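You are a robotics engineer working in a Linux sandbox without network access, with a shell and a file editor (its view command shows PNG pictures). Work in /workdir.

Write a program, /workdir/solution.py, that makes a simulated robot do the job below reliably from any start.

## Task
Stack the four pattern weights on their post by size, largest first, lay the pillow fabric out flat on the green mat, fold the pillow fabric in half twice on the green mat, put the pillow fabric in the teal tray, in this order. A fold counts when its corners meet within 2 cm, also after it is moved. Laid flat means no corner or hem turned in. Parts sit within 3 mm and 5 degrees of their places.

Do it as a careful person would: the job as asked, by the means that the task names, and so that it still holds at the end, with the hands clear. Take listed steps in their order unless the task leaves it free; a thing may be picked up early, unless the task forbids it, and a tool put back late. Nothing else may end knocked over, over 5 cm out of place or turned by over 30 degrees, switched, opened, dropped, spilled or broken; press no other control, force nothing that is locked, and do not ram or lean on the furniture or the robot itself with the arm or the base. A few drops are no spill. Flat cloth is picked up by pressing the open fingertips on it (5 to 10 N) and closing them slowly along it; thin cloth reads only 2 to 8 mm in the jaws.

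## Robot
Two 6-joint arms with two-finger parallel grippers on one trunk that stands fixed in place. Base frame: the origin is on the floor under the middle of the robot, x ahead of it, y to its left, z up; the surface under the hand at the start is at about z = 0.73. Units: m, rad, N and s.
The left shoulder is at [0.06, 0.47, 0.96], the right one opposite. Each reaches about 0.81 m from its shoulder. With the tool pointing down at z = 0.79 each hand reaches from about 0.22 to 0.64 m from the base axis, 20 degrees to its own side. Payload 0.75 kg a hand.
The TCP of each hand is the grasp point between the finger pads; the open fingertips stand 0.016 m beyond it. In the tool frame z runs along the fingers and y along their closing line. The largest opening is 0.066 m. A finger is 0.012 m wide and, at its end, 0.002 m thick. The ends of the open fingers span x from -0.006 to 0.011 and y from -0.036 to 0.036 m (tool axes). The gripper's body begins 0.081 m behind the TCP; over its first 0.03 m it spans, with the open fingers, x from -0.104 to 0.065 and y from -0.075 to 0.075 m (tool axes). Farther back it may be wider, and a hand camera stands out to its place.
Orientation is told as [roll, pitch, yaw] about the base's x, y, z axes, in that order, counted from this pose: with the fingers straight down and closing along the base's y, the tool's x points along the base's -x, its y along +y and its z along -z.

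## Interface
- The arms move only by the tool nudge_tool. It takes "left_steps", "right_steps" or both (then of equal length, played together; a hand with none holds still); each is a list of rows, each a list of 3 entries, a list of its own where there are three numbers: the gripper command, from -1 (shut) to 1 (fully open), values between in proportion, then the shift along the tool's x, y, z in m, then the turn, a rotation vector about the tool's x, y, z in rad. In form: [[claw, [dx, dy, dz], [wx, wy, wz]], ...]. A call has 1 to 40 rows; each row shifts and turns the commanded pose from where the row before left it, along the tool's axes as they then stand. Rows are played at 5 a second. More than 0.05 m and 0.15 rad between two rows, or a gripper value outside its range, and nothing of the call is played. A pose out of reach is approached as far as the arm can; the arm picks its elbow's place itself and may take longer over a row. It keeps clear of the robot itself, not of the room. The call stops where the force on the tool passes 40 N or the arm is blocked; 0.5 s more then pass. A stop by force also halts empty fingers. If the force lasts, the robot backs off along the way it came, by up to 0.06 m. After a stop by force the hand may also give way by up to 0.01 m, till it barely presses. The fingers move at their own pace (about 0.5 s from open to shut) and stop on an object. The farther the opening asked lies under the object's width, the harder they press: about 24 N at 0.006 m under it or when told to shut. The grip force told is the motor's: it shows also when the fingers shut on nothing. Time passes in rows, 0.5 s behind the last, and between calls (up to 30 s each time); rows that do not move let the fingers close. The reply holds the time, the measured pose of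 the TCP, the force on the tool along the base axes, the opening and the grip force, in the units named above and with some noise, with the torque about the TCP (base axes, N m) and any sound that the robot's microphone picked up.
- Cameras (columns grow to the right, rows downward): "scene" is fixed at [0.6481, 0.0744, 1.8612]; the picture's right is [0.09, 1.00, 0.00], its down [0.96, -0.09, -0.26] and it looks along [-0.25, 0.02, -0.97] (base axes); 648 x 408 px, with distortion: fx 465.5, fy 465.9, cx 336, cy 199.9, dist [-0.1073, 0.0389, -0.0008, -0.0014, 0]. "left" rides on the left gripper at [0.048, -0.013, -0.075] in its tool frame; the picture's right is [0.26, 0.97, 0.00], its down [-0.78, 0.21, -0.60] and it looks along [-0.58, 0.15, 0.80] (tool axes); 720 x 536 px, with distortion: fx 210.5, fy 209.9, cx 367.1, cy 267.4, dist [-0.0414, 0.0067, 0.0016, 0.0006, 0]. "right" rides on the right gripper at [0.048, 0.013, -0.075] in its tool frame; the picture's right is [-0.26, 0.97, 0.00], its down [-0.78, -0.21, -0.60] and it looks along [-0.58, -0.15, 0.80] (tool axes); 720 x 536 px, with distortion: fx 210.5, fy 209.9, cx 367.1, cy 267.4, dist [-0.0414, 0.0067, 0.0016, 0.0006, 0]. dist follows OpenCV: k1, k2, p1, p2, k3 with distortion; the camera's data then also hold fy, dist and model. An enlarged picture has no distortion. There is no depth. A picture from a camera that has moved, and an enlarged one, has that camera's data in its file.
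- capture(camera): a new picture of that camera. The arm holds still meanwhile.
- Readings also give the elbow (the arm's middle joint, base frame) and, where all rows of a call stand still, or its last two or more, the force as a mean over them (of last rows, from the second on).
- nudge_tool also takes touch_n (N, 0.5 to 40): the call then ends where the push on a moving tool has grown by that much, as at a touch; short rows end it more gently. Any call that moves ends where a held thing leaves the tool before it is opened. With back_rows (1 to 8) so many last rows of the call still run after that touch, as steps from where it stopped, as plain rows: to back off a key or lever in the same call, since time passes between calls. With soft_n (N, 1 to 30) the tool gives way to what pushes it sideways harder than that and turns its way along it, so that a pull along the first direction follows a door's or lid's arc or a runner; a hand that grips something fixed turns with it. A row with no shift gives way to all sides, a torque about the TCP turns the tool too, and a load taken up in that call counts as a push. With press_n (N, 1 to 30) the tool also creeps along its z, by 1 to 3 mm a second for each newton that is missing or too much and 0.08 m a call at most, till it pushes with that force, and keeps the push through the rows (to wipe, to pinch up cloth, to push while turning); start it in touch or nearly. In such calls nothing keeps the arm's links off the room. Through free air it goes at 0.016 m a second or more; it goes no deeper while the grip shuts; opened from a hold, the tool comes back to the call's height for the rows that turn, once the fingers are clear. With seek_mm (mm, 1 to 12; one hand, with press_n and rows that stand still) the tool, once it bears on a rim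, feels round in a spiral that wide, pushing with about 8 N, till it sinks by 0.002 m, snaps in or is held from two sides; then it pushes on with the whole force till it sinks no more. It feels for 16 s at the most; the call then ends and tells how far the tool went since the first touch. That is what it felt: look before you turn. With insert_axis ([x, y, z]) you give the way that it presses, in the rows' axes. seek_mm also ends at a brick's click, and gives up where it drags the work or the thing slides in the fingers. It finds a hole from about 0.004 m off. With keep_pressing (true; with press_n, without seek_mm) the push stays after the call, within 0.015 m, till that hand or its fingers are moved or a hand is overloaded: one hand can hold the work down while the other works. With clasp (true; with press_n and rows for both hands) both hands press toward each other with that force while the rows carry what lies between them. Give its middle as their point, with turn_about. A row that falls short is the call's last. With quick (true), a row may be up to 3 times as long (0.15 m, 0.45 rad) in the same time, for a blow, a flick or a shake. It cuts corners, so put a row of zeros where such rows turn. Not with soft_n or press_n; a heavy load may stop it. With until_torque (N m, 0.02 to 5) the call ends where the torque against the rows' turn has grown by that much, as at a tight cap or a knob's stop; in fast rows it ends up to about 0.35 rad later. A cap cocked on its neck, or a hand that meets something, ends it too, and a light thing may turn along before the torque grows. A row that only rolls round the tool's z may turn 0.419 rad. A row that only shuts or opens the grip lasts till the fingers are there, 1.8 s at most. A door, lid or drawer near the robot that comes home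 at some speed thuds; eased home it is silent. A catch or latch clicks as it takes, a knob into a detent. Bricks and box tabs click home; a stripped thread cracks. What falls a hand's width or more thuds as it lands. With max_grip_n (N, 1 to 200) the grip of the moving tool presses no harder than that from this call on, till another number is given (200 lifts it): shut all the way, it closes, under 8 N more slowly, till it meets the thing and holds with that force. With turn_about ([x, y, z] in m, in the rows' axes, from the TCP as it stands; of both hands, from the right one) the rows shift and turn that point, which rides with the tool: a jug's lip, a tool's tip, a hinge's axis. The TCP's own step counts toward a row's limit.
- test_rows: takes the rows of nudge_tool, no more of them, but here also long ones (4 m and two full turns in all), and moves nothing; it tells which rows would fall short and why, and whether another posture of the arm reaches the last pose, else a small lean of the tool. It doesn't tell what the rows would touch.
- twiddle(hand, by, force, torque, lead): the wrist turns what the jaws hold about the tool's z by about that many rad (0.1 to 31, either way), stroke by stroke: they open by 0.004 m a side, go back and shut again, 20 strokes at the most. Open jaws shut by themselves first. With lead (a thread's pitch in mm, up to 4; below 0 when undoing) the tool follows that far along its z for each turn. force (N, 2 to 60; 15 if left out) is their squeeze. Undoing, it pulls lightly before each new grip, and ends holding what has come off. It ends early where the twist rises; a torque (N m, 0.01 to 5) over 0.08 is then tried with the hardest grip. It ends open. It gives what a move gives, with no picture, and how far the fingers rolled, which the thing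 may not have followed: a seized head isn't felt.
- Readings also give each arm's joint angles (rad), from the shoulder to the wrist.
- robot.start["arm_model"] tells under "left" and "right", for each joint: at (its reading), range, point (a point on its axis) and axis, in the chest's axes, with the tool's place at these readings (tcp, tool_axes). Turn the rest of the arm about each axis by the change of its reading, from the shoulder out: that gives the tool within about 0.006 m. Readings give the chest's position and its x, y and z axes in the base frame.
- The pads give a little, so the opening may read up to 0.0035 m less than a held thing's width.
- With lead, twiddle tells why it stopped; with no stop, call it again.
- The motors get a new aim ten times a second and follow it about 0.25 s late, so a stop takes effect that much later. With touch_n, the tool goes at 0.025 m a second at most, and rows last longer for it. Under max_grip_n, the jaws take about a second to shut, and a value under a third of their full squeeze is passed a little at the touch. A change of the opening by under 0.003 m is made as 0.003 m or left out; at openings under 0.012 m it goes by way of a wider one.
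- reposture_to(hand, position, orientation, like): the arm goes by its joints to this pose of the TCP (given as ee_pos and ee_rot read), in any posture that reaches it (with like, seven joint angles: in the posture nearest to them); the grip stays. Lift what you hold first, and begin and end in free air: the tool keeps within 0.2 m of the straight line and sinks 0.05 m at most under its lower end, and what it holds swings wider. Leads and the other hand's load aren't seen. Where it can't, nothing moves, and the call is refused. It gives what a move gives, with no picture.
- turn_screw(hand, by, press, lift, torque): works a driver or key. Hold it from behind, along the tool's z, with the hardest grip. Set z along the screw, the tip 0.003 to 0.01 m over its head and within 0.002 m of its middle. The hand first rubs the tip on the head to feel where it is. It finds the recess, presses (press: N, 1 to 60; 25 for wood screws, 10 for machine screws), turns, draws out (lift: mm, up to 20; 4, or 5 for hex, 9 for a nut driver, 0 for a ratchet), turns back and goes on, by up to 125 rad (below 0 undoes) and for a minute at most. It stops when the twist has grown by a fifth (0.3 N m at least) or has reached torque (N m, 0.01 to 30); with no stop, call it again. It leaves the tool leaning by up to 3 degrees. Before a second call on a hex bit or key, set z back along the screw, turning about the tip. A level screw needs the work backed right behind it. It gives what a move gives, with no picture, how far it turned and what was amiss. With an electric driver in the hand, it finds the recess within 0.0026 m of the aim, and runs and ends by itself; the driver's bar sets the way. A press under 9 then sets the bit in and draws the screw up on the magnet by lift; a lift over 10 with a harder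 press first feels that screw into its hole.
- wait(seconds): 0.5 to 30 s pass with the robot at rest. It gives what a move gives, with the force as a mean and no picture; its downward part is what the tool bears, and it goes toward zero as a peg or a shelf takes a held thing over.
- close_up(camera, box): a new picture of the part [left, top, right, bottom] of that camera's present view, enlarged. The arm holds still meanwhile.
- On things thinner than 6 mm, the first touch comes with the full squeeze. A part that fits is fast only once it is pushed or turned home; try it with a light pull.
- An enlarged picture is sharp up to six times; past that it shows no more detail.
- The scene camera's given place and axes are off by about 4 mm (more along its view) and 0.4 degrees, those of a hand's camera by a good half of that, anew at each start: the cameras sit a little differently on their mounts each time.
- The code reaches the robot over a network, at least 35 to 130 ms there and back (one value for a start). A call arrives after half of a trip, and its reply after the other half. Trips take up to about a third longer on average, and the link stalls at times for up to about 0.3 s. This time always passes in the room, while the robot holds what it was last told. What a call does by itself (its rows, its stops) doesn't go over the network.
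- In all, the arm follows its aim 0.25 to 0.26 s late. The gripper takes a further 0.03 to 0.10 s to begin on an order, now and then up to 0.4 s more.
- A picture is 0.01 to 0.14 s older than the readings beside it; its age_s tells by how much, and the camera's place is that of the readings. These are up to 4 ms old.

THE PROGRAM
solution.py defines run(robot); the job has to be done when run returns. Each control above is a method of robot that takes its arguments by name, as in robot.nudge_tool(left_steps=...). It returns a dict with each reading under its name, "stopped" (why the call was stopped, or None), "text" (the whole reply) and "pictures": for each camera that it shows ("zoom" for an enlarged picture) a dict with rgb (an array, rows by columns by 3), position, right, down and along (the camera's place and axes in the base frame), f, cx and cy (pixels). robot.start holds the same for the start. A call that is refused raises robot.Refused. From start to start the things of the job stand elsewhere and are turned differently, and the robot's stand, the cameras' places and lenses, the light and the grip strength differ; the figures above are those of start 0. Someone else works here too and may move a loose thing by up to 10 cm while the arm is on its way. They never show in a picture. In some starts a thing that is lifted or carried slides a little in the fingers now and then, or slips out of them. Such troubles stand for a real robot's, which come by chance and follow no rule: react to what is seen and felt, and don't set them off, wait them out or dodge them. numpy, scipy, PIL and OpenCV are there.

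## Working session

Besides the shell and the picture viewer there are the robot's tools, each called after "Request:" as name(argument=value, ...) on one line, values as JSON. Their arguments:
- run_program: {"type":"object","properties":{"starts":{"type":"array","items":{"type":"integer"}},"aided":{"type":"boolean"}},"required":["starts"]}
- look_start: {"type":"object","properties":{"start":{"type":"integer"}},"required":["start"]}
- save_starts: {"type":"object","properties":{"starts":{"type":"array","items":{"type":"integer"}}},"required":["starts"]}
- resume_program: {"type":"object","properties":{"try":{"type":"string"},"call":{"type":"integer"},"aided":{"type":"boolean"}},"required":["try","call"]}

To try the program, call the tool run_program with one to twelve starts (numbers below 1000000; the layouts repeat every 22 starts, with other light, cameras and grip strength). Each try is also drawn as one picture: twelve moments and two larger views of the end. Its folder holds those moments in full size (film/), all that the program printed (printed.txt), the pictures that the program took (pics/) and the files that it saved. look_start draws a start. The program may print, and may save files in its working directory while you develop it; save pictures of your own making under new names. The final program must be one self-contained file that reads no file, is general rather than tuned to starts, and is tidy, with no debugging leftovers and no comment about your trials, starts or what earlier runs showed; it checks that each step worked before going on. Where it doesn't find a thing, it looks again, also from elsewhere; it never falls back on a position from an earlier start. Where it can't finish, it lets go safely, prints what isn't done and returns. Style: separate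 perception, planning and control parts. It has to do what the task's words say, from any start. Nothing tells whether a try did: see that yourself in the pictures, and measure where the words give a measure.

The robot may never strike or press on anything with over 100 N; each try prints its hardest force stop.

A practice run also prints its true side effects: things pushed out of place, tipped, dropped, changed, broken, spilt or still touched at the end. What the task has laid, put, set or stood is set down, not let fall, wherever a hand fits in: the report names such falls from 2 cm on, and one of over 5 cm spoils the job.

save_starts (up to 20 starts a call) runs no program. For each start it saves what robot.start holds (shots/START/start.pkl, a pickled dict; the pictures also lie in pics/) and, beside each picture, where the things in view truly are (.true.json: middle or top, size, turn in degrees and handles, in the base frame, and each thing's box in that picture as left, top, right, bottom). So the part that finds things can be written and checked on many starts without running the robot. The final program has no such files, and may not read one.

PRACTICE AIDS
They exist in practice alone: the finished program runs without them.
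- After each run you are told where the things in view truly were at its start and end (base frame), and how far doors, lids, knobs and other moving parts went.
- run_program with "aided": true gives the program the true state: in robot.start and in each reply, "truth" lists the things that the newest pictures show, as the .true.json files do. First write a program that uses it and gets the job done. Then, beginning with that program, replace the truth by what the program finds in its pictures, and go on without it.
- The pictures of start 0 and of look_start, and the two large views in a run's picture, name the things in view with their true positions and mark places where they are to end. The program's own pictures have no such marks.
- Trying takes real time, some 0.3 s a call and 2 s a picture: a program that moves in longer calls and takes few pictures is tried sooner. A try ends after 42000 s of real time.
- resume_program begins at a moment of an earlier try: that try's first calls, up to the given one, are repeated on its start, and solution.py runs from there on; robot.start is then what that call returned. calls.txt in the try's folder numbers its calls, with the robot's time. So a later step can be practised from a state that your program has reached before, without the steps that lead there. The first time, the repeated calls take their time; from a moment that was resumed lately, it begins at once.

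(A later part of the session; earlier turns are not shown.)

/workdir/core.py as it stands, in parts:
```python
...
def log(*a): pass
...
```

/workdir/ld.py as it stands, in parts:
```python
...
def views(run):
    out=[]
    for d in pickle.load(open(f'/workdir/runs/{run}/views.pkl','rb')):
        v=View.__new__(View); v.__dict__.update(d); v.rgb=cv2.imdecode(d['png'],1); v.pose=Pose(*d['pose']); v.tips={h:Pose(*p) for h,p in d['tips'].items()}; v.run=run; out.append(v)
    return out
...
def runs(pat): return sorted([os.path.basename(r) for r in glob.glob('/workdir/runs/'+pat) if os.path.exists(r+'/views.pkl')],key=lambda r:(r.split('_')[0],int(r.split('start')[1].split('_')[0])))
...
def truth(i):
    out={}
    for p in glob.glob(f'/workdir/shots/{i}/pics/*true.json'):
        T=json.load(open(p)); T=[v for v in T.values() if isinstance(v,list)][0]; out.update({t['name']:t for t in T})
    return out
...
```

```bash
cd /workdir; cat tmp/nf.sh; bash tmp/nf.sh 149; cat ld.py; cat src/10_view.py | sed -n 1,110p
```

```text
#!/bin/bash
# fold-related notes only
for d in /workdir/runs/$1_start*; do echo "== ${d##*/}"; awk '/NOTE FLAT/{on=1} on||/MISHAP|FAILED|STOP.*force|Trace/{print} /MISHAP/{on=0}' $d/log.txt | grep -E "NOTE|PINCH|STOP|Trace|Error" | grep -vE "left the tool|NOTE P |NOTE P$" | sed -E 's/^\[([0-9]+) [0-9]+s [0-9]+r\] */\1 /; s/NOTE //; s/stopped in row [0-9]+ //; s/; the commanded.*//; s/PINCHED (.)[a-z]+ 0.00/P\1/; s/the force on the tool passed its limit at/F/; s/\(the readings.*//; s/^[0-9]+ (size|P[lr]|axis|near|end|\[|in )/\1/' | cut -c1-110 | tr '\n' '|'; echo; done
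== 149_start35
226 FLAT 262 -1.0|axis 0.9 -1 -0.04|axis 0.77 0 -0.04|Pl2|Pr2|243 FOLD[20,-437,0][24,-438,0]|size [18,14] 1.048|axis 0.72 6 -0.04|250 right 0-3[-12,7,0]1-2[-12,4,0]|254 FOLD[-415,-10,0][-415,-13,0]|size [18,-1] 1.026|near [-12,7,0]|Pl32|Pr28|end [512,3]|[-40,-4,46] [-48,-6,20]|[-70,11,29] [-61,-6,17]|[12,-1,2] [-59,-7,18]|274 FOLD[73,[-50,-4,19],[9,3,1],[21,-1,1],[21,2,3]]|size [19,1] 1.063|274 beyond [1,0] [2,0]|285 FOLD[75,[-6,51,18],[4,-9,1],[0,-22,1],[3,-21,3]]|size [19,3] 1.067|294 FOLD[76,[-7,52,18],[4,-8,1],[0,-20,1],[3,-22,3]]|size [19,4] 1.069|298 fit 0.96 [ 8.4 -0.2 -0.1]|298 gap 2 [-1,1,3] true 76 [[72,-6,18],[12,3,1],[0,-1,1],[-2,2,3]]|Pl4|317 FOLD[28,[-1,12,23],[1,0,5],[-2,-10,5],[1,-4,8]]|size [14,3] 1.042|in 11|321 fit 0.89 [ 8.2 -0.  -0.2]|321 gap 11 [11,1,4] true 28 [[21,1,23],[9,3,5],[-1,0,5],[5,3,8]]|321 DONE 416|
== 149_start36
366 MISHAP the fabric shows no long hem|452 MISHAP a tip of the fabric is out of reach|456 MISHAP a tip of the fabric is out of reach|460 MISHAP a tip of the fabric is out of reach|464 MISHAP a tip of the fabric is out of reach|468 MISHAP a tip of the fabric is out of reach|472 MISHAP a tip of the fabric is out of reach|476 MISHAP a tip of the fabric is out of reach|480 MISHAP a tip of the fabric is out of reach|484 MISHAP a tip of the fabric is out of reach|488 MISHAP a tip of the fabric is out of reach|492 MISHAP a tip of the fabric is out of reach|496 MISHAP a tip of the fabric is out of reach|500 MISHAP a tip of the fabric is out of reach|500 FAILED a tip of the fabric is out of reach|
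== 149_start37
269 FLAT 345 -1.0|axis 0.86 0 -0.04|axis 0.77 -2 -0.04|Pl2|Pr2|286 FOLD[11,-438,0][11,-436,1]|size [17,13] 1.045|axis 0.6 5 -0.04|293 right 0-3[-6,2,-2]1-2[-7,4,-1]|297 FOLD[-428,-5,0][-429,-3,1]|size [18,7] 1.033|near [-6,2,-2]|Pl95|Pr25|Pl4|end [513,14]|[-38,3,49] [-50,-2,20]|[-51,-7,40] [-66,-3,26]|[11,-6,2] [-9,-5,19]|328 FOLD[26,[-11,-1,20],[-2,4,1],[4,-1,1],[9,-2,3]]|size [14,3] 1.057|328 beyond [3,1] [-1,1]|339 FOLD[24,[-1,10,20],[4,2,1],[-1,-4,1],[-2,-8,3]]|size [15,4] 1.055|348 FOLD[14,[-2,1,13],[4,5,1],[-1,-1,1],[-2,-6,3]]|size [15,5] 1.058|352 fit 0.96 [ 8.3 -0.2  0.4]|352 gap 12 [6,2,11] true 14 [[7,0,13],[11,6,1],[5,1,1],[0,0,3]]|362 FOLD[12,[-3,0,7],[4,6,1],[0,0,2],[-2,-6,3]]|size [14,5] 1.06|366 fit 0.95 [ 7.9 -0.2  0.3]|366 gap 10 [6,-1,9] true 13 [[5,-2,7],[10,5,1],[4,1,2],[-1,-1,3]]|376 FOLD[11,[-2,0,6],[4,5,1],[0,-1,1],[-2,-5,3]]|size [15,5] 1.055|380 fit 0.9 [17.8 -0.5 -0.2]|380 gap 6 [4,-3,3] true 12 [[5,-1,6],[10,6,1],[4,1,1],[0,0,3]]|Pl37|398 FOLD[13,[-7,6,10],[5,1,5],[1,-4,6],[0,-3,7]]|size [13,10] 1.079|in 5|402 fit 0.96 [ 6.2  0.3 -0.2]|402 gap 8 [8,1,8] true 14 [[10,1,10],[5,13,5],[0,9,6],[1,8,7]]|402 DONE 550|
== 149_start38
266 FLAT 336 -1.0|axis 0.92 -1 -0.04|axis 0.74 -2 0.0|Pl2|Pr19|283 FOLD[28,-437,2][29,-437,1]|size [19,13] 1.041|axis 0.63 5 -0.04|290 right 0-3[-7,1,-1]1-2[-9,2,-1]|294 FOLD[-429,-6,1][-431,-5,1]|size [21,4] 1.031|near [-7,1,-1]|Pl69|Pr27|Pl27|end [510,3]|[-38,7,47] [-45,2,20]|[-43,0,43] [-54,-5,25]|[6,-4,1] [-5,-4,9]|322 FOLD[15,[-7,-1,10],[-2,3,1],[5,-1,1],[4,-1,2]]|size [15,0] 1.026|322 beyond [-3,-2] [-2,-3]|333 FOLD[14,[-2,6,10],[2,3,1],[0,-5,1],[0,-5,2]]|size [14,4] 1.025|342 FOLD[17,[2,-2,4],[0,9,1],[-4,2,1],[2,-8,3]]|size [14,6] 1.036|346 fit 0.94 [ 9.8 -0.2  0.2]|346 gap 11 [6,-2,10] true 17 [[6,-1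,4],[17,-2,1],[10,-6,1],[0,-1,3]]|356 FOLD[18,[-3,0,3],[1,8,1],[-2,1,1],[3,-10,3]]|size [13,5] 1.036|360 fit 0.91 [15.9 -0.3 -0.3]|360 gap 9 [7,-4,3] true 18 [[10,-6,3],[18,-1,1],[11,-5,1],[0,-1,3]]|Pl34|379 FOLD[22,[-12,7,9],[5,2,5],[2,-3,6],[6,-7,11]]|size [16,10] 1.074|in 4|383 fit 0.96 [ 9.8 -0.1  0.1]|383 gap 6 [0,2,11] true 23 [[0,-1,9],[-6,15,5],[-11,12,6],[-15,15,11]]|383 DONE 518|
== 149_start39
354 MISHAP the fabric shows no long hem|400 MISHAP no corner of the fabric hangs free|471 MISHAP no corner of the fabric hangs free|725 MISHAP the fabric shows no long hem|817 FAILED time|
== 149_start40
523 MISHAP the fabric does not lie flat|805 FAILED time|
== 149_start41
342 MISHAP the fabric shows no long hem|509 MISHAP the fabric shows no long hem|688 MISHAP no corner of the fabric hangs free|745 FAILED time|
== 149_start42
213 FLAT 263 -1.0|axis 0.87 0 0.0|axis 0.76 -1 -0.04|Pl18|Pr21|230 FOLD[20,-438,0][18,-439,0]|size [18,14] 1.045|axis 0.68 5 -0.04|237 right 0-3[-10,1,0]1-2[-11,3,0]|241 FOLD[-431,-14,0][-432,-12,0]|size [22,8] 1.039|near [-10,1,0]|Pl53|Pr23|end [507,-11]|[-41,18,49] [-49,15,17]|[-62,25,45] [-68,17,18]|[26,9,0] [18,9,8]|262 FOLD[27,[4,6,9],[-14,-3,1],[-3,-8,1],[12,6,1]]|size [20,6] 1.053|262 beyond [0,1] [2,0]|273 FOLD[26,[5,-2,10],[-4,12,1],[-8,2,1],[8,-12,1]]|size [20,6] 1.062|282 FOLD[27,[6,-4,6],[-4,14,1],[-8,2,1],[7,-12,2]]|size [20,7] 1.065|286 fit 0.96 [ 7.5  0.  -0. ]|286 gap 9 [6,-2,8] true 27 [[6,-1,6],[25,-8,1],[15,-14,1],[-1,-1,2]]|Pl87|Pl35|319 FOLD[22,[-6,8,10],[0,5,5],[-2,-4,6],[7,-10,8]]|size [20,10] 1.095|in 8|323 fit 0.96 [10.2  0.1 -0. ]|323 gap 15 [13,-3,10] true 22 [[13,-3,10],[10,3,5],[1,0,6],[-5,8,8]]|323 DONE 438|
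== 149_start43
322 FLAT 388 1.0|axis 0.86 4 0.04|axis 0.75 -1 0.04|Pl19|Pr19|339 FOLD[-13,-437,-11][-15,-436,0]|size [13,14] 1.028|axis 0.86 0 -0.04|346 right 0-3[-10,2,0]1-2[-7,2,11]|350 FOLD[-431,-16,-11][-428,-16,0]|size [13,8] 1.016|near [-10,2,0]|Pl38|Pr35|end [517,36]|[-48,11,8] [-48,9,9]|[-56,17,22] [-66,18,20]|[-14,6,10] [16,9,11]|370 FOLD[30,[13,5,21],[-3,-4,10],[6,-4,1],[-17,2,20]]|size [12,11] 1.056|370 beyond [-2,0] [-2,-2]|381 FOLD[31,[6,-14,21],[-3,2,10],[-3,-6,1],[1,18,20]]|size [12,11] 1.055|390 FOLD[33,[7,-18,11],[-5,6,8],[-3,-4,1],[1,16,16]]|size [12,16] 1.067|394 fit 0.92 [13.7 -0.5  0.8]|394 gap 38 [33,-6,19] true 34 [[1,-1,11],[24,-12,8],[15,-10,1],[34,-6,16]]|409 FOLD[35,[5,-16,7],[-3,4,4],[-1,-3,1],[0,14,26]]|size [11,14] 1.053|413 fit 0.91 [13.7 -0.3  0.9]|413 gap 38 [29,-5,24] true 36 [[1,-1,7],[21,-8,4],[14,-7,1],[31,-5,26]]|425 FOLD[32,[7,-20,9],[-4,10,4],[-2,2,1],[-1,7,16]]|size [8,21] 1.053|429 fit 0.93 [10.5 -0.3  0.6]|429 gap 32 [27,-8,15] true 32 [[1,-1,9],[32,-11,4],[24,-9,1],[29,-8,16]]|441 FOLD[32,[7,-21,10],[-3,10,6],[-2,1,1],[-1,9,21]]|size [8,21] 1.051|445 fit 0.93 [ 6.4 -0.1  0.7]|445 gap 34 [28,-9,18] true 33 [[1,-1,10],[32,-10,6],[23,-9,1],[31,-8,21]]|457 FOLD[32,[8,-20,10],[-4,10,6],[-2,2,1],[-1,9,20]]|size [8,21] 1.051|461 fit 0.93 [ 6.4 -0.1  0.7]|461 gap 33 [27,-8,19] true 33 [[1,-1,10],[32,-11,6],[24,-10,1],[31,-8,20]]|461 MISHAP the fabric's corners do not meet|512 MISHAP no corner of the fabric hangs free|584 MISHAP no corner of the fabric hangs free|607 MISHAP no corner of the fabric hangs free|789 MISHAP the fabric shows no long hem|858 FAILED time|
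== 149_start44
348 FLAT 472 -1.0|axis 0.84 -3 0.0|axis 0.83 -2 0.0|Pl21|Pr21|365 FOLD[52,-435,0][47,-437,0]|size [20,12] 1.054|axis 0.73 4 -0.04|372 right 0-3[-8,0,0]1-2[-11,8,0]|376 FOLD[-425,-30,0][-428,-22,0]|size [16,3] 1.032|near [-8,0,0]|Pl44|Pr23|end [520,17]|[-44,4,46] [-50,-9,17]|[-41,12,49] [-66,-5,29]|[7,0,11] [-15,-10,24]|397 FOLD[36,[-16,-6,25],[-1,4,1],[11,-3,1],[6,4,12]]|size [20,6] 1.084|397 beyond [4,4] [6,3]|408 FOLD[35,[-4,17,24],[4,0,1],[-4,-10,1],[4,-7,12]]|size [18,5] 1.072|417 FOLD[17,[-4,3,16],[4,6,1],[-4,-4,1],[5,-4,12]]|size [18,6] 1.074|421 fit 0.94 [ 5.7 -0.2  0.8]|421 gap 17 [7,1,17] true 17 [[7,0,16],[10,8,1],[0,0,1],[0,9,12]]|434 FOLD[14,[-4,0,8],[4,7,1],[-3,-3,1],[4,-4,10]]|size [19,4] 1.074|438 fit 0.95 [11.5 -0.2 -0. ]|438 gap 6 [4,1,6] true 14 [[4,-1,8],[11,7,1],[1,0,1],[0,7,10]]|Pl37|456 FOLD[18,[-8,4,17],[5,4,5],[-1,-8,5],[3,-2,15]]|size [13,11] 1.061|in 7|460 fit 0.95 [ 8.9 -0.1  0.5]|460 gap 12 [0,1,16] true 18 [[1,-1,17],[0,12,5],[-11,6,5],[-6,10,15]]|460 DONE 659|
import os; os.environ['OMP_NUM_THREADS']='1'
import pickle, glob, json, sys, time
from core import *
from PIL import Image
np.set_printoptions(precision=4,suppress=True,linewidth=220)
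def views(run):
    out=[]
    for d in pickle.load(open(f'/workdir/runs/{run}/views.pkl','rb')):
        v=View.__new__(View); v.__dict__.update(d); v.rgb=cv2.imdecode(d['png'],1); v.pose=Pose(*d['pose']); v.tips={h:Pose(*p) for h,p in d['tips'].items()}; v.run=run; out.append(v)
    return out
def state(run): return pickle.load(open(f'/workdir/runs/{run}/state.pkl','rb'))
def runs(pat): return sorted([os.path.basename(r) for r in glob.glob('/workdir/runs/'+pat) if os.path.exists(r+'/views.pkl')],key=lambda r:(r.split('_')[0],int(r.split('start')[1].split('_')[0])))
def start(i): return pickle.load(open(f'/workdir/shots/{i}/start.pkl','rb'))
def sheet(ims,cols,w=None,out='/workdir/tmp/a.png',labels=None):
    ims=[np.uint8(i*255) if i.dtype==bool else i for i in ims]
    ims=[np.ascontiguousarray(np.dstack([i]*3) if i.ndim==2 else i) for i in ims]
    if w: ims=[cv2.resize(i,(w,int(i.shape[0]*w/i.shape[1])),interpolation=cv2.INTER_AREA if w<i.shape[1] else cv2.INTER_CUBIC) for i in ims]
    H=max(i.shape[0] for i in ims); W=max(i.shape[1] for i in ims); M=np.zeros((H*((len(ims)+cols-1)//cols),W*cols,3),np.uint8)
    for k,i in enumerate(ims):
        i=i.copy()
        if labels:
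            for c,t in (((0,0,0),3),((255,255,0),1)): cv2.putText(i,str(labels[k]),(3,14),0,0.45,c,t,cv2.LINE_AA)
        M[H*(k//cols):H*(k//cols)+i.shape[0],W*(k%cols):W*(k%cols)+i.shape[1]]=i
    Image.fromarray(M).save(out)
def truth(i):
    out={}
    for p in glob.glob(f'/workdir/shots/{i}/pics/*true.json'):
        T=json.load(open(p)); T=[v for v in T.values() if isinstance(v,list)][0]; out.update({t['name']:t for t in T})
    return out
def rig0(i):
    class R: pass
    r=R(); r.start=start(i); return Rig(r)
# ====================================================================== perception

class View:
    """A picture with the pose and the lens of its camera."""

    def __init__(self, picture, gains=1.0):
        self.rgb = np.ascontiguousarray(np.clip(np.round(np.asarray(picture["rgb"]) * gains), 0, 255), np.uint8)
        axes = np.array([picture["right"], picture["down"], picture["along"]]).T
        self.pose = Pose(np.array(picture["position"], float), turn(turn_vector(axes)))
        self.focal = np.array([picture["f"], picture.get("fy", picture["f"])], float)
        self.centre = np.array([picture["cx"], picture["cy"]], float)
        self.distortion = np.array(picture.get("dist", np.zeros(5)), float)

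    @property
    def size(self):
        return np.array(self.rgb.shape[1::-1])

    def pixels(self, points):
        """Where points show in the picture; far outside it for those out of view."""
        local = (np.asarray(points) - self.pose.point) @ self.pose.axes
        x, y = np.moveaxis(np.clip(local[..., :2] / np.maximum(local[..., 2:], 1e-4), -4, 4), -1, 0)
        k1, k2, p1, p2, k3 = self.distortion
        r = x * x + y * y
        gain = 1 + r * (k1 + r * (k2 + r * k3))
        bent = [x * gain + 2 * p1 * x * y + p2 * (r + 2 * x * x),
                y * gain + 2 * p2 * x * y + p1 * (r + 2 * y * y)]
        return self.centre + self.focal * np.stack(bent, -1)

    def rays(self, pixels):
        lens = np.array([[self.focal[0], 0, self.centre[0]], [0, self.focal[1], self.centre[1]], [0, 0, 1]])
        flat = cv2.undistortPointsIter(np.asarray(pixels, float).reshape(-1, 1, 2), lens, self.distortion,
                                       None, None, (cv2.TERM_CRITERIA_COUNT, 25, 0)).reshape(-1, 2)
        return unit(np.c_[flat, np.ones(len(flat))] @ self.pose.axes.T)

    def box_around(self, points):
        """The part of the picture that holds these points: left, top, right, bottom."""
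        pixels = self.pixels(points)
        low = np.clip(np.floor(pixels.min(0)), 0, self.size - 16)
        high = np.clip(np.ceil(pixels.max(0)), low + 16, self.size)
        return [int(value) for value in (*low, *high)]

    def sample(self, points, image=None):
        """Colours (or another image's values) at a two-way array of points; zero out of view."""
        pixels = np.float32(np.clip(self.pixels(points), -9, 9999))
        return cv2.remap(self.rgb if image is None else image, pixels[..., 0], pixels[..., 1], cv2.INTER_LINEAR)


def hit_level(origin, rays, height=0.0):
    """Where rays meet the level plane at a height over the table."""
    return origin[:2] + rays[:, :2] * ((TABLE_Z + height - origin[2]) / rays[:, 2:])


class TopView:
    """A picture redrawn as a square map of a level plane: rows run along x, columns along y."""

    def __init__(self, view, middle, reach, step, height=0.0):
        self.step = step
        self.origin = np.asarray(middle)[:2] - reach
        count = int(round(2 * reach / step)) + 1
        self.places = self.origin + step * np.moveaxis(np.mgrid[:count, :count], 0, -1)
        self.rgb = view.sample(above(self.places, height))

    def sample(self, places, image=None):
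        cells = np.float32((places - self.origin) / self.step)
        return cv2.remap(self.rgb if image is None else image, cells[..., 1], cells[..., 0], cv2.INTER_LINEAR)

    def disc(self, diameter):
        width = 2 * int(round(diameter / self.step / 2)) + 1
        return cv2.getStructuringElement(cv2.MORPH_ELLIPSE, (width, width))

    def opened(self, mask, diameter):
        return cv2.morphologyEx(np.uint8(mask), cv2.MORPH_OPEN, self.disc(diameter)) > 0

    def closed(self, mask, diameter):
        return cv2.morphologyEx(np.uint8(mask), cv2.MORPH_CLOSE, self.disc(diameter)) > 0

    def area(self, mask):
        return np.count_nonzero(mask) * self.step ** 2

    def patches(self, mask, least_area):
        """The mask's connected parts with their holes filled, largest first."""
        labels, _ = ndimage.label(mask)
        areas = np.bincount(labels.ravel())[1:] * self.step ** 2
        return [ndimage.binary_fill_holes(labels == k + 1) for k in np.argsort(-areas) if areas[k] >= least_area]

    def outline(self, mask):
        """Places along the rim of a patch, anticlockwise."""
        rims, _ = cv2.findContours(np.uint8(mask), cv2.RETR_EXTERNAL, cv2.CHAIN_APPROX_NONE)
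        return self.origin + self.step * max(rims, key=len)[:, 0, ::-1]


def hue_saturation_value(rgb):
    """Hue in degrees; saturation and value from 0 to 1."""
    return cv2.split(cv2.cvtColor(cv2.GaussianBlur(np.float32(rgb) / 255, (0, 0), 1.0), cv2.COLOR_RGB2HSV))


def tint(rgb):
    """How far colours lie from green toward magenta: about 0 for grey, and the same in light and shade."""
    light = np.log(cv2.GaussianBlur(np.float32(rgb), (0, 0), 1.0) + 12)
    return light @ np.float32([1, -2, 1])


def colour_gains(view):
    """The gains that take the warm or cold cast out of a camera's pictures, judging by the green mat."""
    rgb = TopView(view, WORK_AREA.middle, 0.2, 0.004).rgb
    green = np.float32(rgb[tint(rgb) < -0.25])
    warmth = np.median(np.log((green[:, 0] + 1) / (green[:, 2] + 1))) - MAT_WARMTH if len(green) > 100 else 0.0
    return np.exp(warmth * np.array([-0.5, 0.0, 0.5]))
```

```bash
cd /workdir; cat > tmp/carry.py <<'E'
import sys,re; sys.path.insert(0,'/workdir')
from ld import *
ss=lambda v:'['+','.join(f'{x:3.0f}' for x in v)+']'
for r in sum((runs(p+'_*') for p in sys.argv[1:]),[]):
    L=open(f'runs/{r}/log.txt').read().splitlines(); num=lambda l:int(l[1:].split()[0])
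    ins=[num(l) for l in L if 'NOTE in ' in l]
    if not ins: continue
    V=views(r); C=lambda v:1000*np.array(v.truth['pillow fabric']['own_corners'])
    for n in ins:
        g=max(num(l) for l in L if 'NOTE gap' in l and num(l)<n)
        last=None
        for v in V:
            if g<=v.n<=n+4:
                c=C(v); cen=1000*np.array(v.truth['pillow fabric']['centre'][:2])
                row=' '.join(ss((c[k]-c[2])[[1,0,2]]) for k in (0,3,1))+' c2'+ss(c[2])
                if row!=last: print(r[4:],v.n,v.hand,row)
                last=row
E
python3 tmp/carry.py 149
```

```text
start35 298 right [ 72, -7, 17] [ -2,  3,  2] [ 12,  4,  0] c2[282,-90,731]
start35 309 left [ 77, -7, 17] [  3,  4,  3] [ 12,  4,  0] c2[281,-97,731]
start35 315 None [ 22,  1, 18] [  6,  3,  3] [ 10,  3,  0] c2[279,247,735]
start37 380 right [  1, -2,  5] [ -4, -1,  2] [  6,  5,  0] c2[289, -1,731]
start37 390 left [  1, -3,  6] [ -4, -2,  2] [  7,  4,  0] c2[299, -5,731]
start37 396 None [ 10, -8,  4] [  1, -1,  1] [  5,  4, -1] c2[324,327,736]
start38 360 right [ -1, -1,  2] [-11,  5,  2] [  7,  3,  0] c2[302,-91,731]
start38 371 left [  0, -1,  2] [-10,  5,  2] [  8,  3,  0] c2[306,-97,731]
start38 372 None [  0, -1,  2] [-10,  6,  2] [  8,  3,  0] c2[306,-97,731]
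start38 377 None [ 10,-14,  3] [ -4,  4,  5] [  5,  3, -1] c2[312,234,736]
start42 286 right [ -7, 14,  5] [-14, 15,  1] [ 11,  4,  0] c2[322,-97,731]
start42 296 left [ -5, 11,  5] [-14, 15,  1] [ 10,  3,  0] c2[333,-105,731]
start42 302 None [  3,  5,  6] [ -9, 14,  1] [ 11,  3,  0] c2[337,-115,731]
start42 311 left [  7,  1,  5] [-10, 15,  1] [ 11,  3,  0] c2[342,-131,731]
start42 317 None [ 12, -4,  4] [ -6,  9,  2] [  9,  2, -1] c2[313,238,736]
start44 438 right [  3, -1,  7] [ -1,  7,  9] [ 10,  7,  0] c2[297, 20,731]
start44 448 left [  3, -2,  7] [ -1,  6,  9] [ 11,  6,  0] c2[307, 15,731]
start44 454 None [ 12, -7, 12] [  6,  4, 10] [ 12,  6,  0] c2[327,359,735]
```

```bash
cd /workdir; cat tmp/hv.py tmp/pk.py tmp/t3.py; H=1 R=0.16 python3 tmp/hv.py 149 4 38:360-383 42:286-323
```

```text
import sys; sys.path.insert(0,'/workdir')
from ld import *
# hv.py NNN cols start:a-b,...  hand views (upright crop) and zoomed scene views, with true corners
ims=[];lab=[]; cols=int(sys.argv[2]); w=1920//cols; R=float(os.environ.get('R',0.13))
for a in sys.argv[3:]:
    *rr,s,ns=a.split(':'); sys.argv[1]=(rr or [sys.argv[1]])[0]; r=glob.glob(f'/workdir/runs/{sys.argv[1]}_start{s}')+glob.glob(f'/workdir/runs/{sys.argv[1]}_start{s}_*'); r=os.path.basename(r[0]); K=state(r)['keep']; V=views(r)
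    for n in ns.split(','):
        a,b=map(int,(n.split('-')*2)[:2])
        for v in V:
            if not a<=v.n<=b or (not v.hand and (v.focal[0]<560 or os.environ.get("H"))): continue
            f=v.truth.get('pillow fabric'); C=np.array(f['own_corners'])+K['off'] if f else []
            if v.hand:
                im=v.rgb.copy(); Q=[np.ravel(v.pixels(c)) for c in C]
                if np.any(v.distortion): im=im[40:340,170:570]; Q=[q-[170,40] for q in Q]
                Q=[(np.array(im.shape[1::-1])-1-q)*w/im.shape[1] for q in Q]; im=cv2.resize(im[::-1,::-1],(w,w*im.shape[0]//im.shape[1]),interpolation=cv2.INTER_CUBIC)
            else:
                mid=hit_level(v.pose.point,v.rays(np.array([v.rgb.shape[1::-1]])/2))[0]; span=min(R*2,abs(v.pose.point[2]-.73)*v.rgb.shape[0]/2/v.focal[0]*1.15)
                t=TopView(v,mid,span,2*span/w); im=t.rgb[w//8:-w//8-1,:w].copy(); Q=[((hit_level(v.pose.point,(c-v.pose.point)[None])[0]-t.origin)/t.step)[::-1]-[0,w//8] for c in C]
            for k,(q,c) in enumerate(zip(Q,C)):
                q=tuple(int(x) for x in np.clip(q,-999,9999)); cv2.circle(im,q,2,(0,0,255),-1); cv2.putText(im,f'{k}',(q[0]+3,q[1]-2),0,0.45,(0,255,255),1,cv2.LINE_AA)
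            ims.append(im); lab.append(f'{s}:{v.n} {(v.hand or " ")[0]}')
sheet(ims,cols,labels=lab)
import sys; sys.path.insert(0,'/workdir')
from ld import *
# pk.py cols R run:start:n ...  top views about the mean of the true corners
ims=[];lab=[]; cols=int(sys.argv[1]); R=float(sys.argv[2]); w=1920//cols
for a in sys.argv[3:]:
    rr,s,ns=a.split(':'); r=os.path.basename((glob.glob(f'/workdir/runs/{rr}_start{s}')+glob.glob(f'/workdir/runs/{rr}_start{s}_*'))[0]); K=state(r)['keep']
    for v in views(r):
        if v.n in map(int,ns.split(',')):
            C=np.array(v.truth['pillow fabric']['own_corners'])+K['off']; mid=C.mean(0)[:2]+np.array(eval(os.environ.get('D','(0,0)')))
            t=TopView(v,mid,R,2*R/(w-1),0.002); im=t.rgb.copy()
            for k,c in enumerate(C):
                q=tuple(int(x) for x in ((hit_level(v.pose.point,(c-v.pose.point)[None],0.002)[0]-t.origin)/t.step)[::-1]); cv2.circle(im,q,2,(0,0,255),-1); cv2.putText(im,f'{k}',(q[0]+3,q[1]-2),0,0.45,(0,255,255),1,cv2.LINE_AA)
            ims.append(im); lab.append(f'{s}:{v.n} f{v.focal[0]:.0f}')
sheet(ims,cols,labels=lab)
import sys; sys.path.insert(0,'/workdir')
from ld import *
# t3.py NNN cols width start:first-last ...  (zoom top views only)
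ims=[];lab=[]; w=int(sys.argv[3]); reach=float(os.environ.get('R',0.3))
for a in sys.argv[4:]:
    s,rg=a.split(':'); a,b=map(int,rg.split('-')); r=f'{sys.argv[1]}_start{s}'; mat=Rectangle(*state(r)['keep']['mat'])
    for v in views(r):
        if v.kind=='scene_view' and v.focal[0]>560 and a<=v.n<=b:
            t=TopView(v,mat.middle,reach,2*reach/w); im=t.rgb.copy(); f=v.truth.get('pillow fabric')
            if f:
                off=mat.middle-v.truth['green mat']['top'][:2]
                for k,c in enumerate(f['own_corners']):
                    c=np.array(c)+np.r_[off,0]; p=hit_level(v.pose.point,(c-v.pose.point)[None])[0]
                    q=tuple(int(x) for x in ((p-t.origin)/t.step)[::-1]); cv2.circle(im,q,3,(0,0,255),-1); cv2.putText(im,f'{k}:{1000*(c[2]-.73):.0f}',(q[0]+4,q[1]),0,0.45,(0,255,255),1,cv2.LINE_AA)
            ims.append(im[int(w*.1):int(w*.9)]); lab.append(f'{s}:{v.n}')
sheet(ims,int(sys.argv[2]),labels=lab)
```

View /workdir/tmp/a.png

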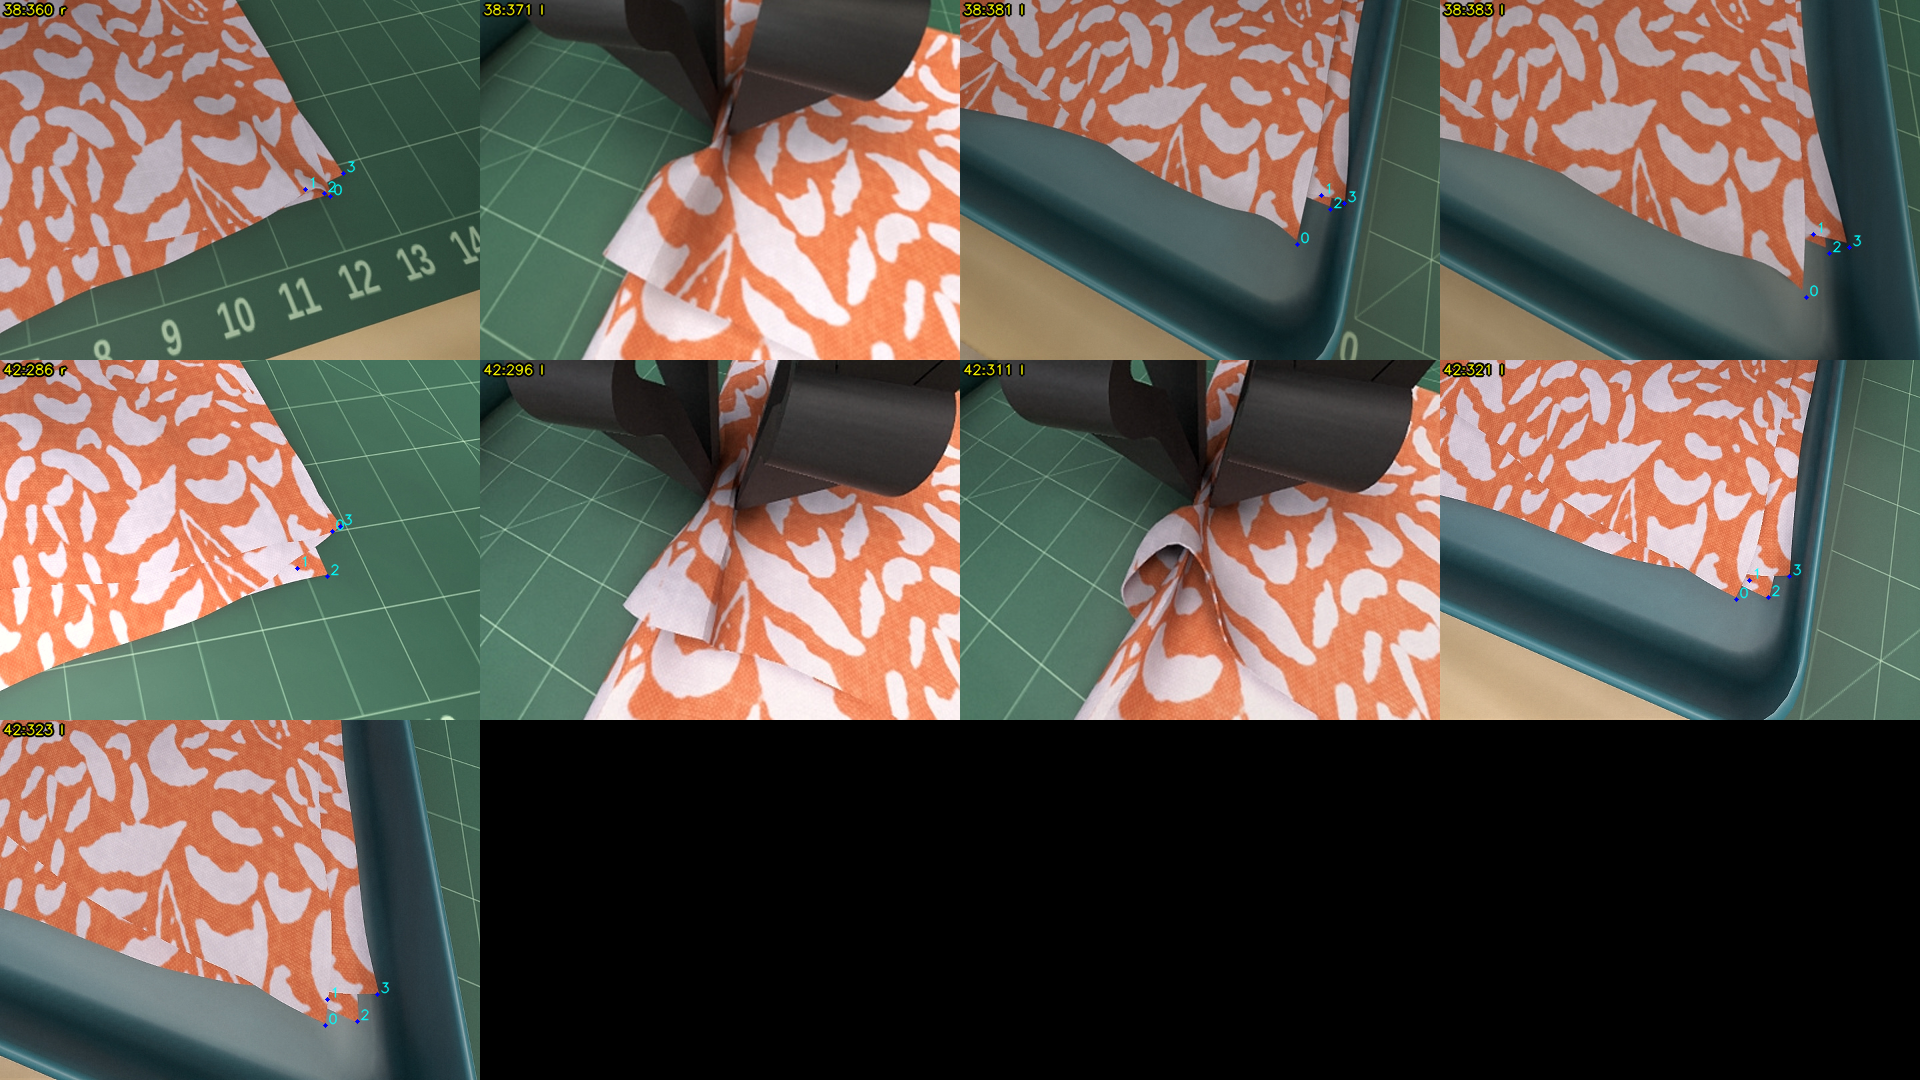

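```bash
cd /workdir; R=0.14 python3 tmp/hv.py 149 4 35:255-274,296-298 37:298-328
```

```text
(no output)
```

View /workdir/tmp/a.png

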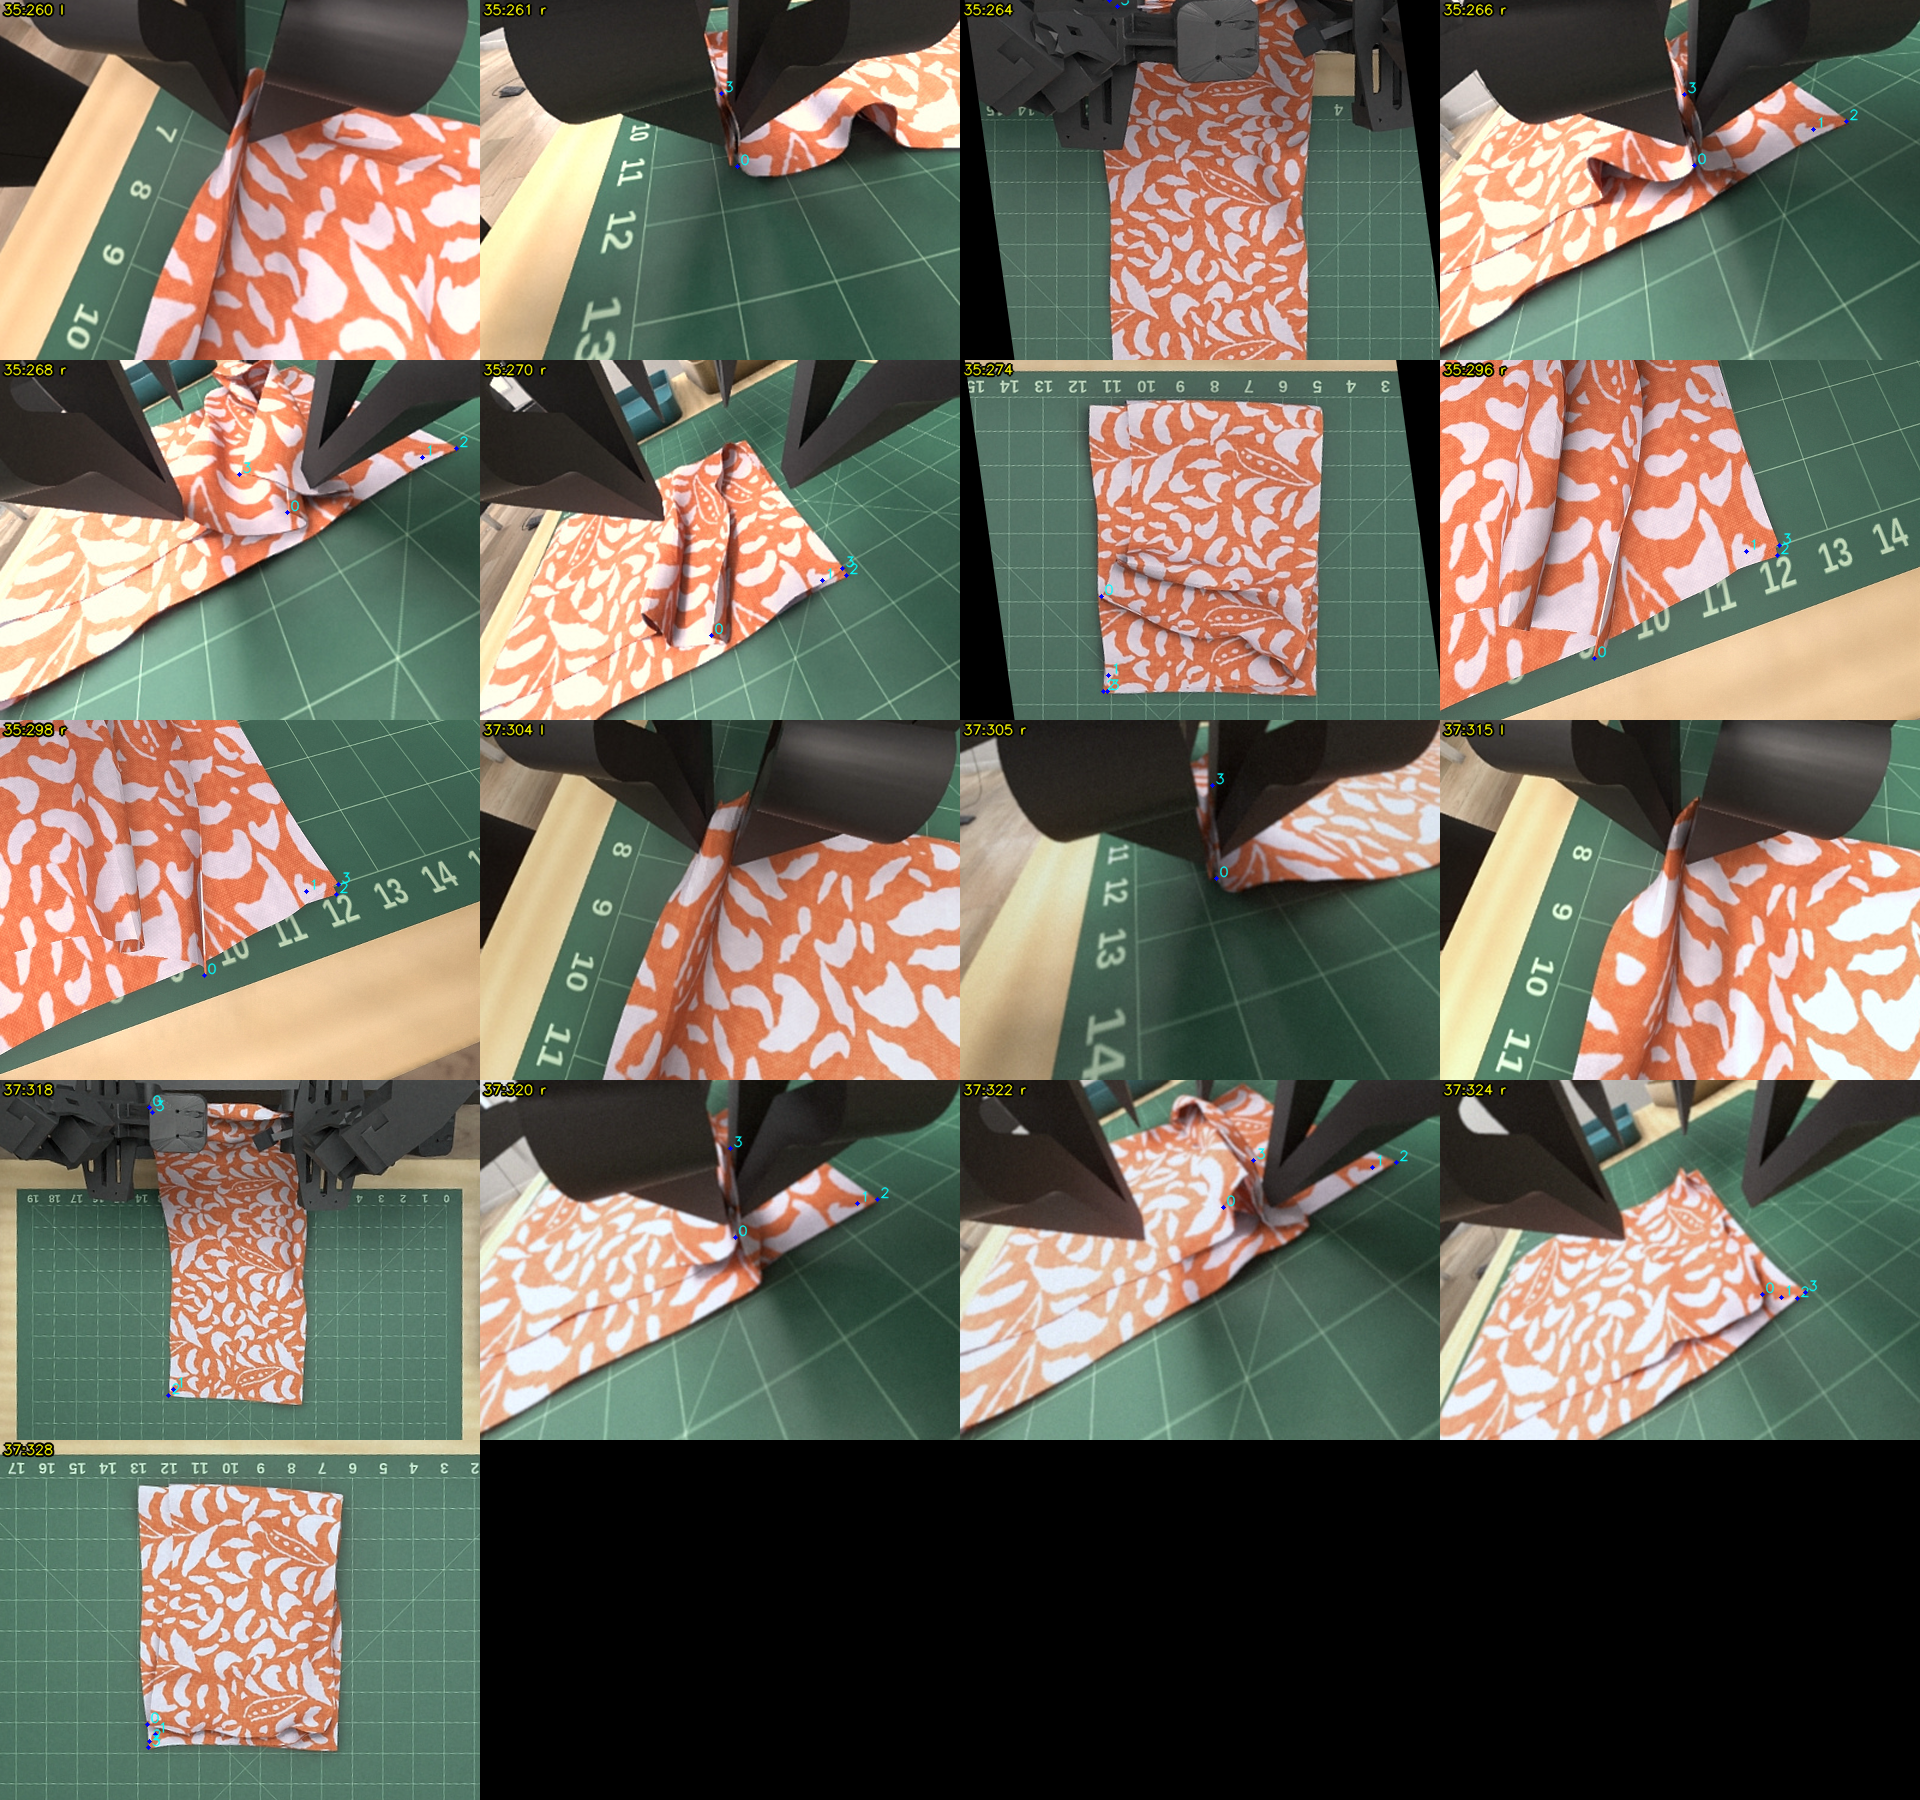

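```bash
cd /workdir; R=0.14 python3 tmp/hv.py 149 5 43:370,390,392,409,425,441,457,459; grep -l "tug\|NOTE gap" runs/14*/log.txt; for r in 143 144 145 146 147; do for d in runs/${r}_*; do echo $d; grep -E "NOTE (gap|\{)" $d/log.txt | cut -c1-130; done; done
```

```text
runs/142_start22/log.txt
runs/143_start22/log.txt
runs/145_start22/log.txt
runs/148_start22/log.txt
runs/149_start35/log.txt
runs/149_start37/log.txt
runs/149_start38/log.txt
runs/149_start42/log.txt
runs/149_start43/log.txt
runs/149_start44/log.txt
runs/143_start22
[177 0s 9r] NOTE {from:3,P:{widths:[0.047,0.053,0.042]}}
[213 302s 230r] NOTE gap 7 [4,0,14] [8] true 17 [[3,0,14],[13,6,1],[3,0,2],[-3,2,6]]
[235 337s 417r] NOTE gap 20 [9,-1,19] [1] true 20 [[10,-2,20],[9,6,5],[-2,3,5],[0,4,10]]
runs/144_start22
[177 0s 9r] NOTE {n:1,ridges:[(0.002,0.008,0.04,0.03,6),(0.002,0.008,0.04,0.018,6)]}
runs/145_start22
[177 0s 8r] NOTE {from:3}
[205 290s 173r] NOTE gap 15 [6,-2,15] true 17 [[6,-2,14],[15,4,1],[5,-2,2],[-1,0,6]]
[219 308s 239r] NOTE gap 5 [3,-1,4] true 18 [[5,0,9],[16,4,1],[6,-2,2],[-1,-1,5]]
[254 361s 495r] NOTE gap 32 [29,-11,13] true 35 [[31,-10,15],[5,5,5],[-2,-2,6],[26,-9,10]]
runs/146_start22
[177 0s 8r] NOTE {ws:[(0.036,10,-1),(0.044,10,-1),(0.052,10,-1),(0.06,10,-1)]}
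runs/147_start22
[177 0s 8r] NOTE {from:4,to:5,keep:{side:right}}
```

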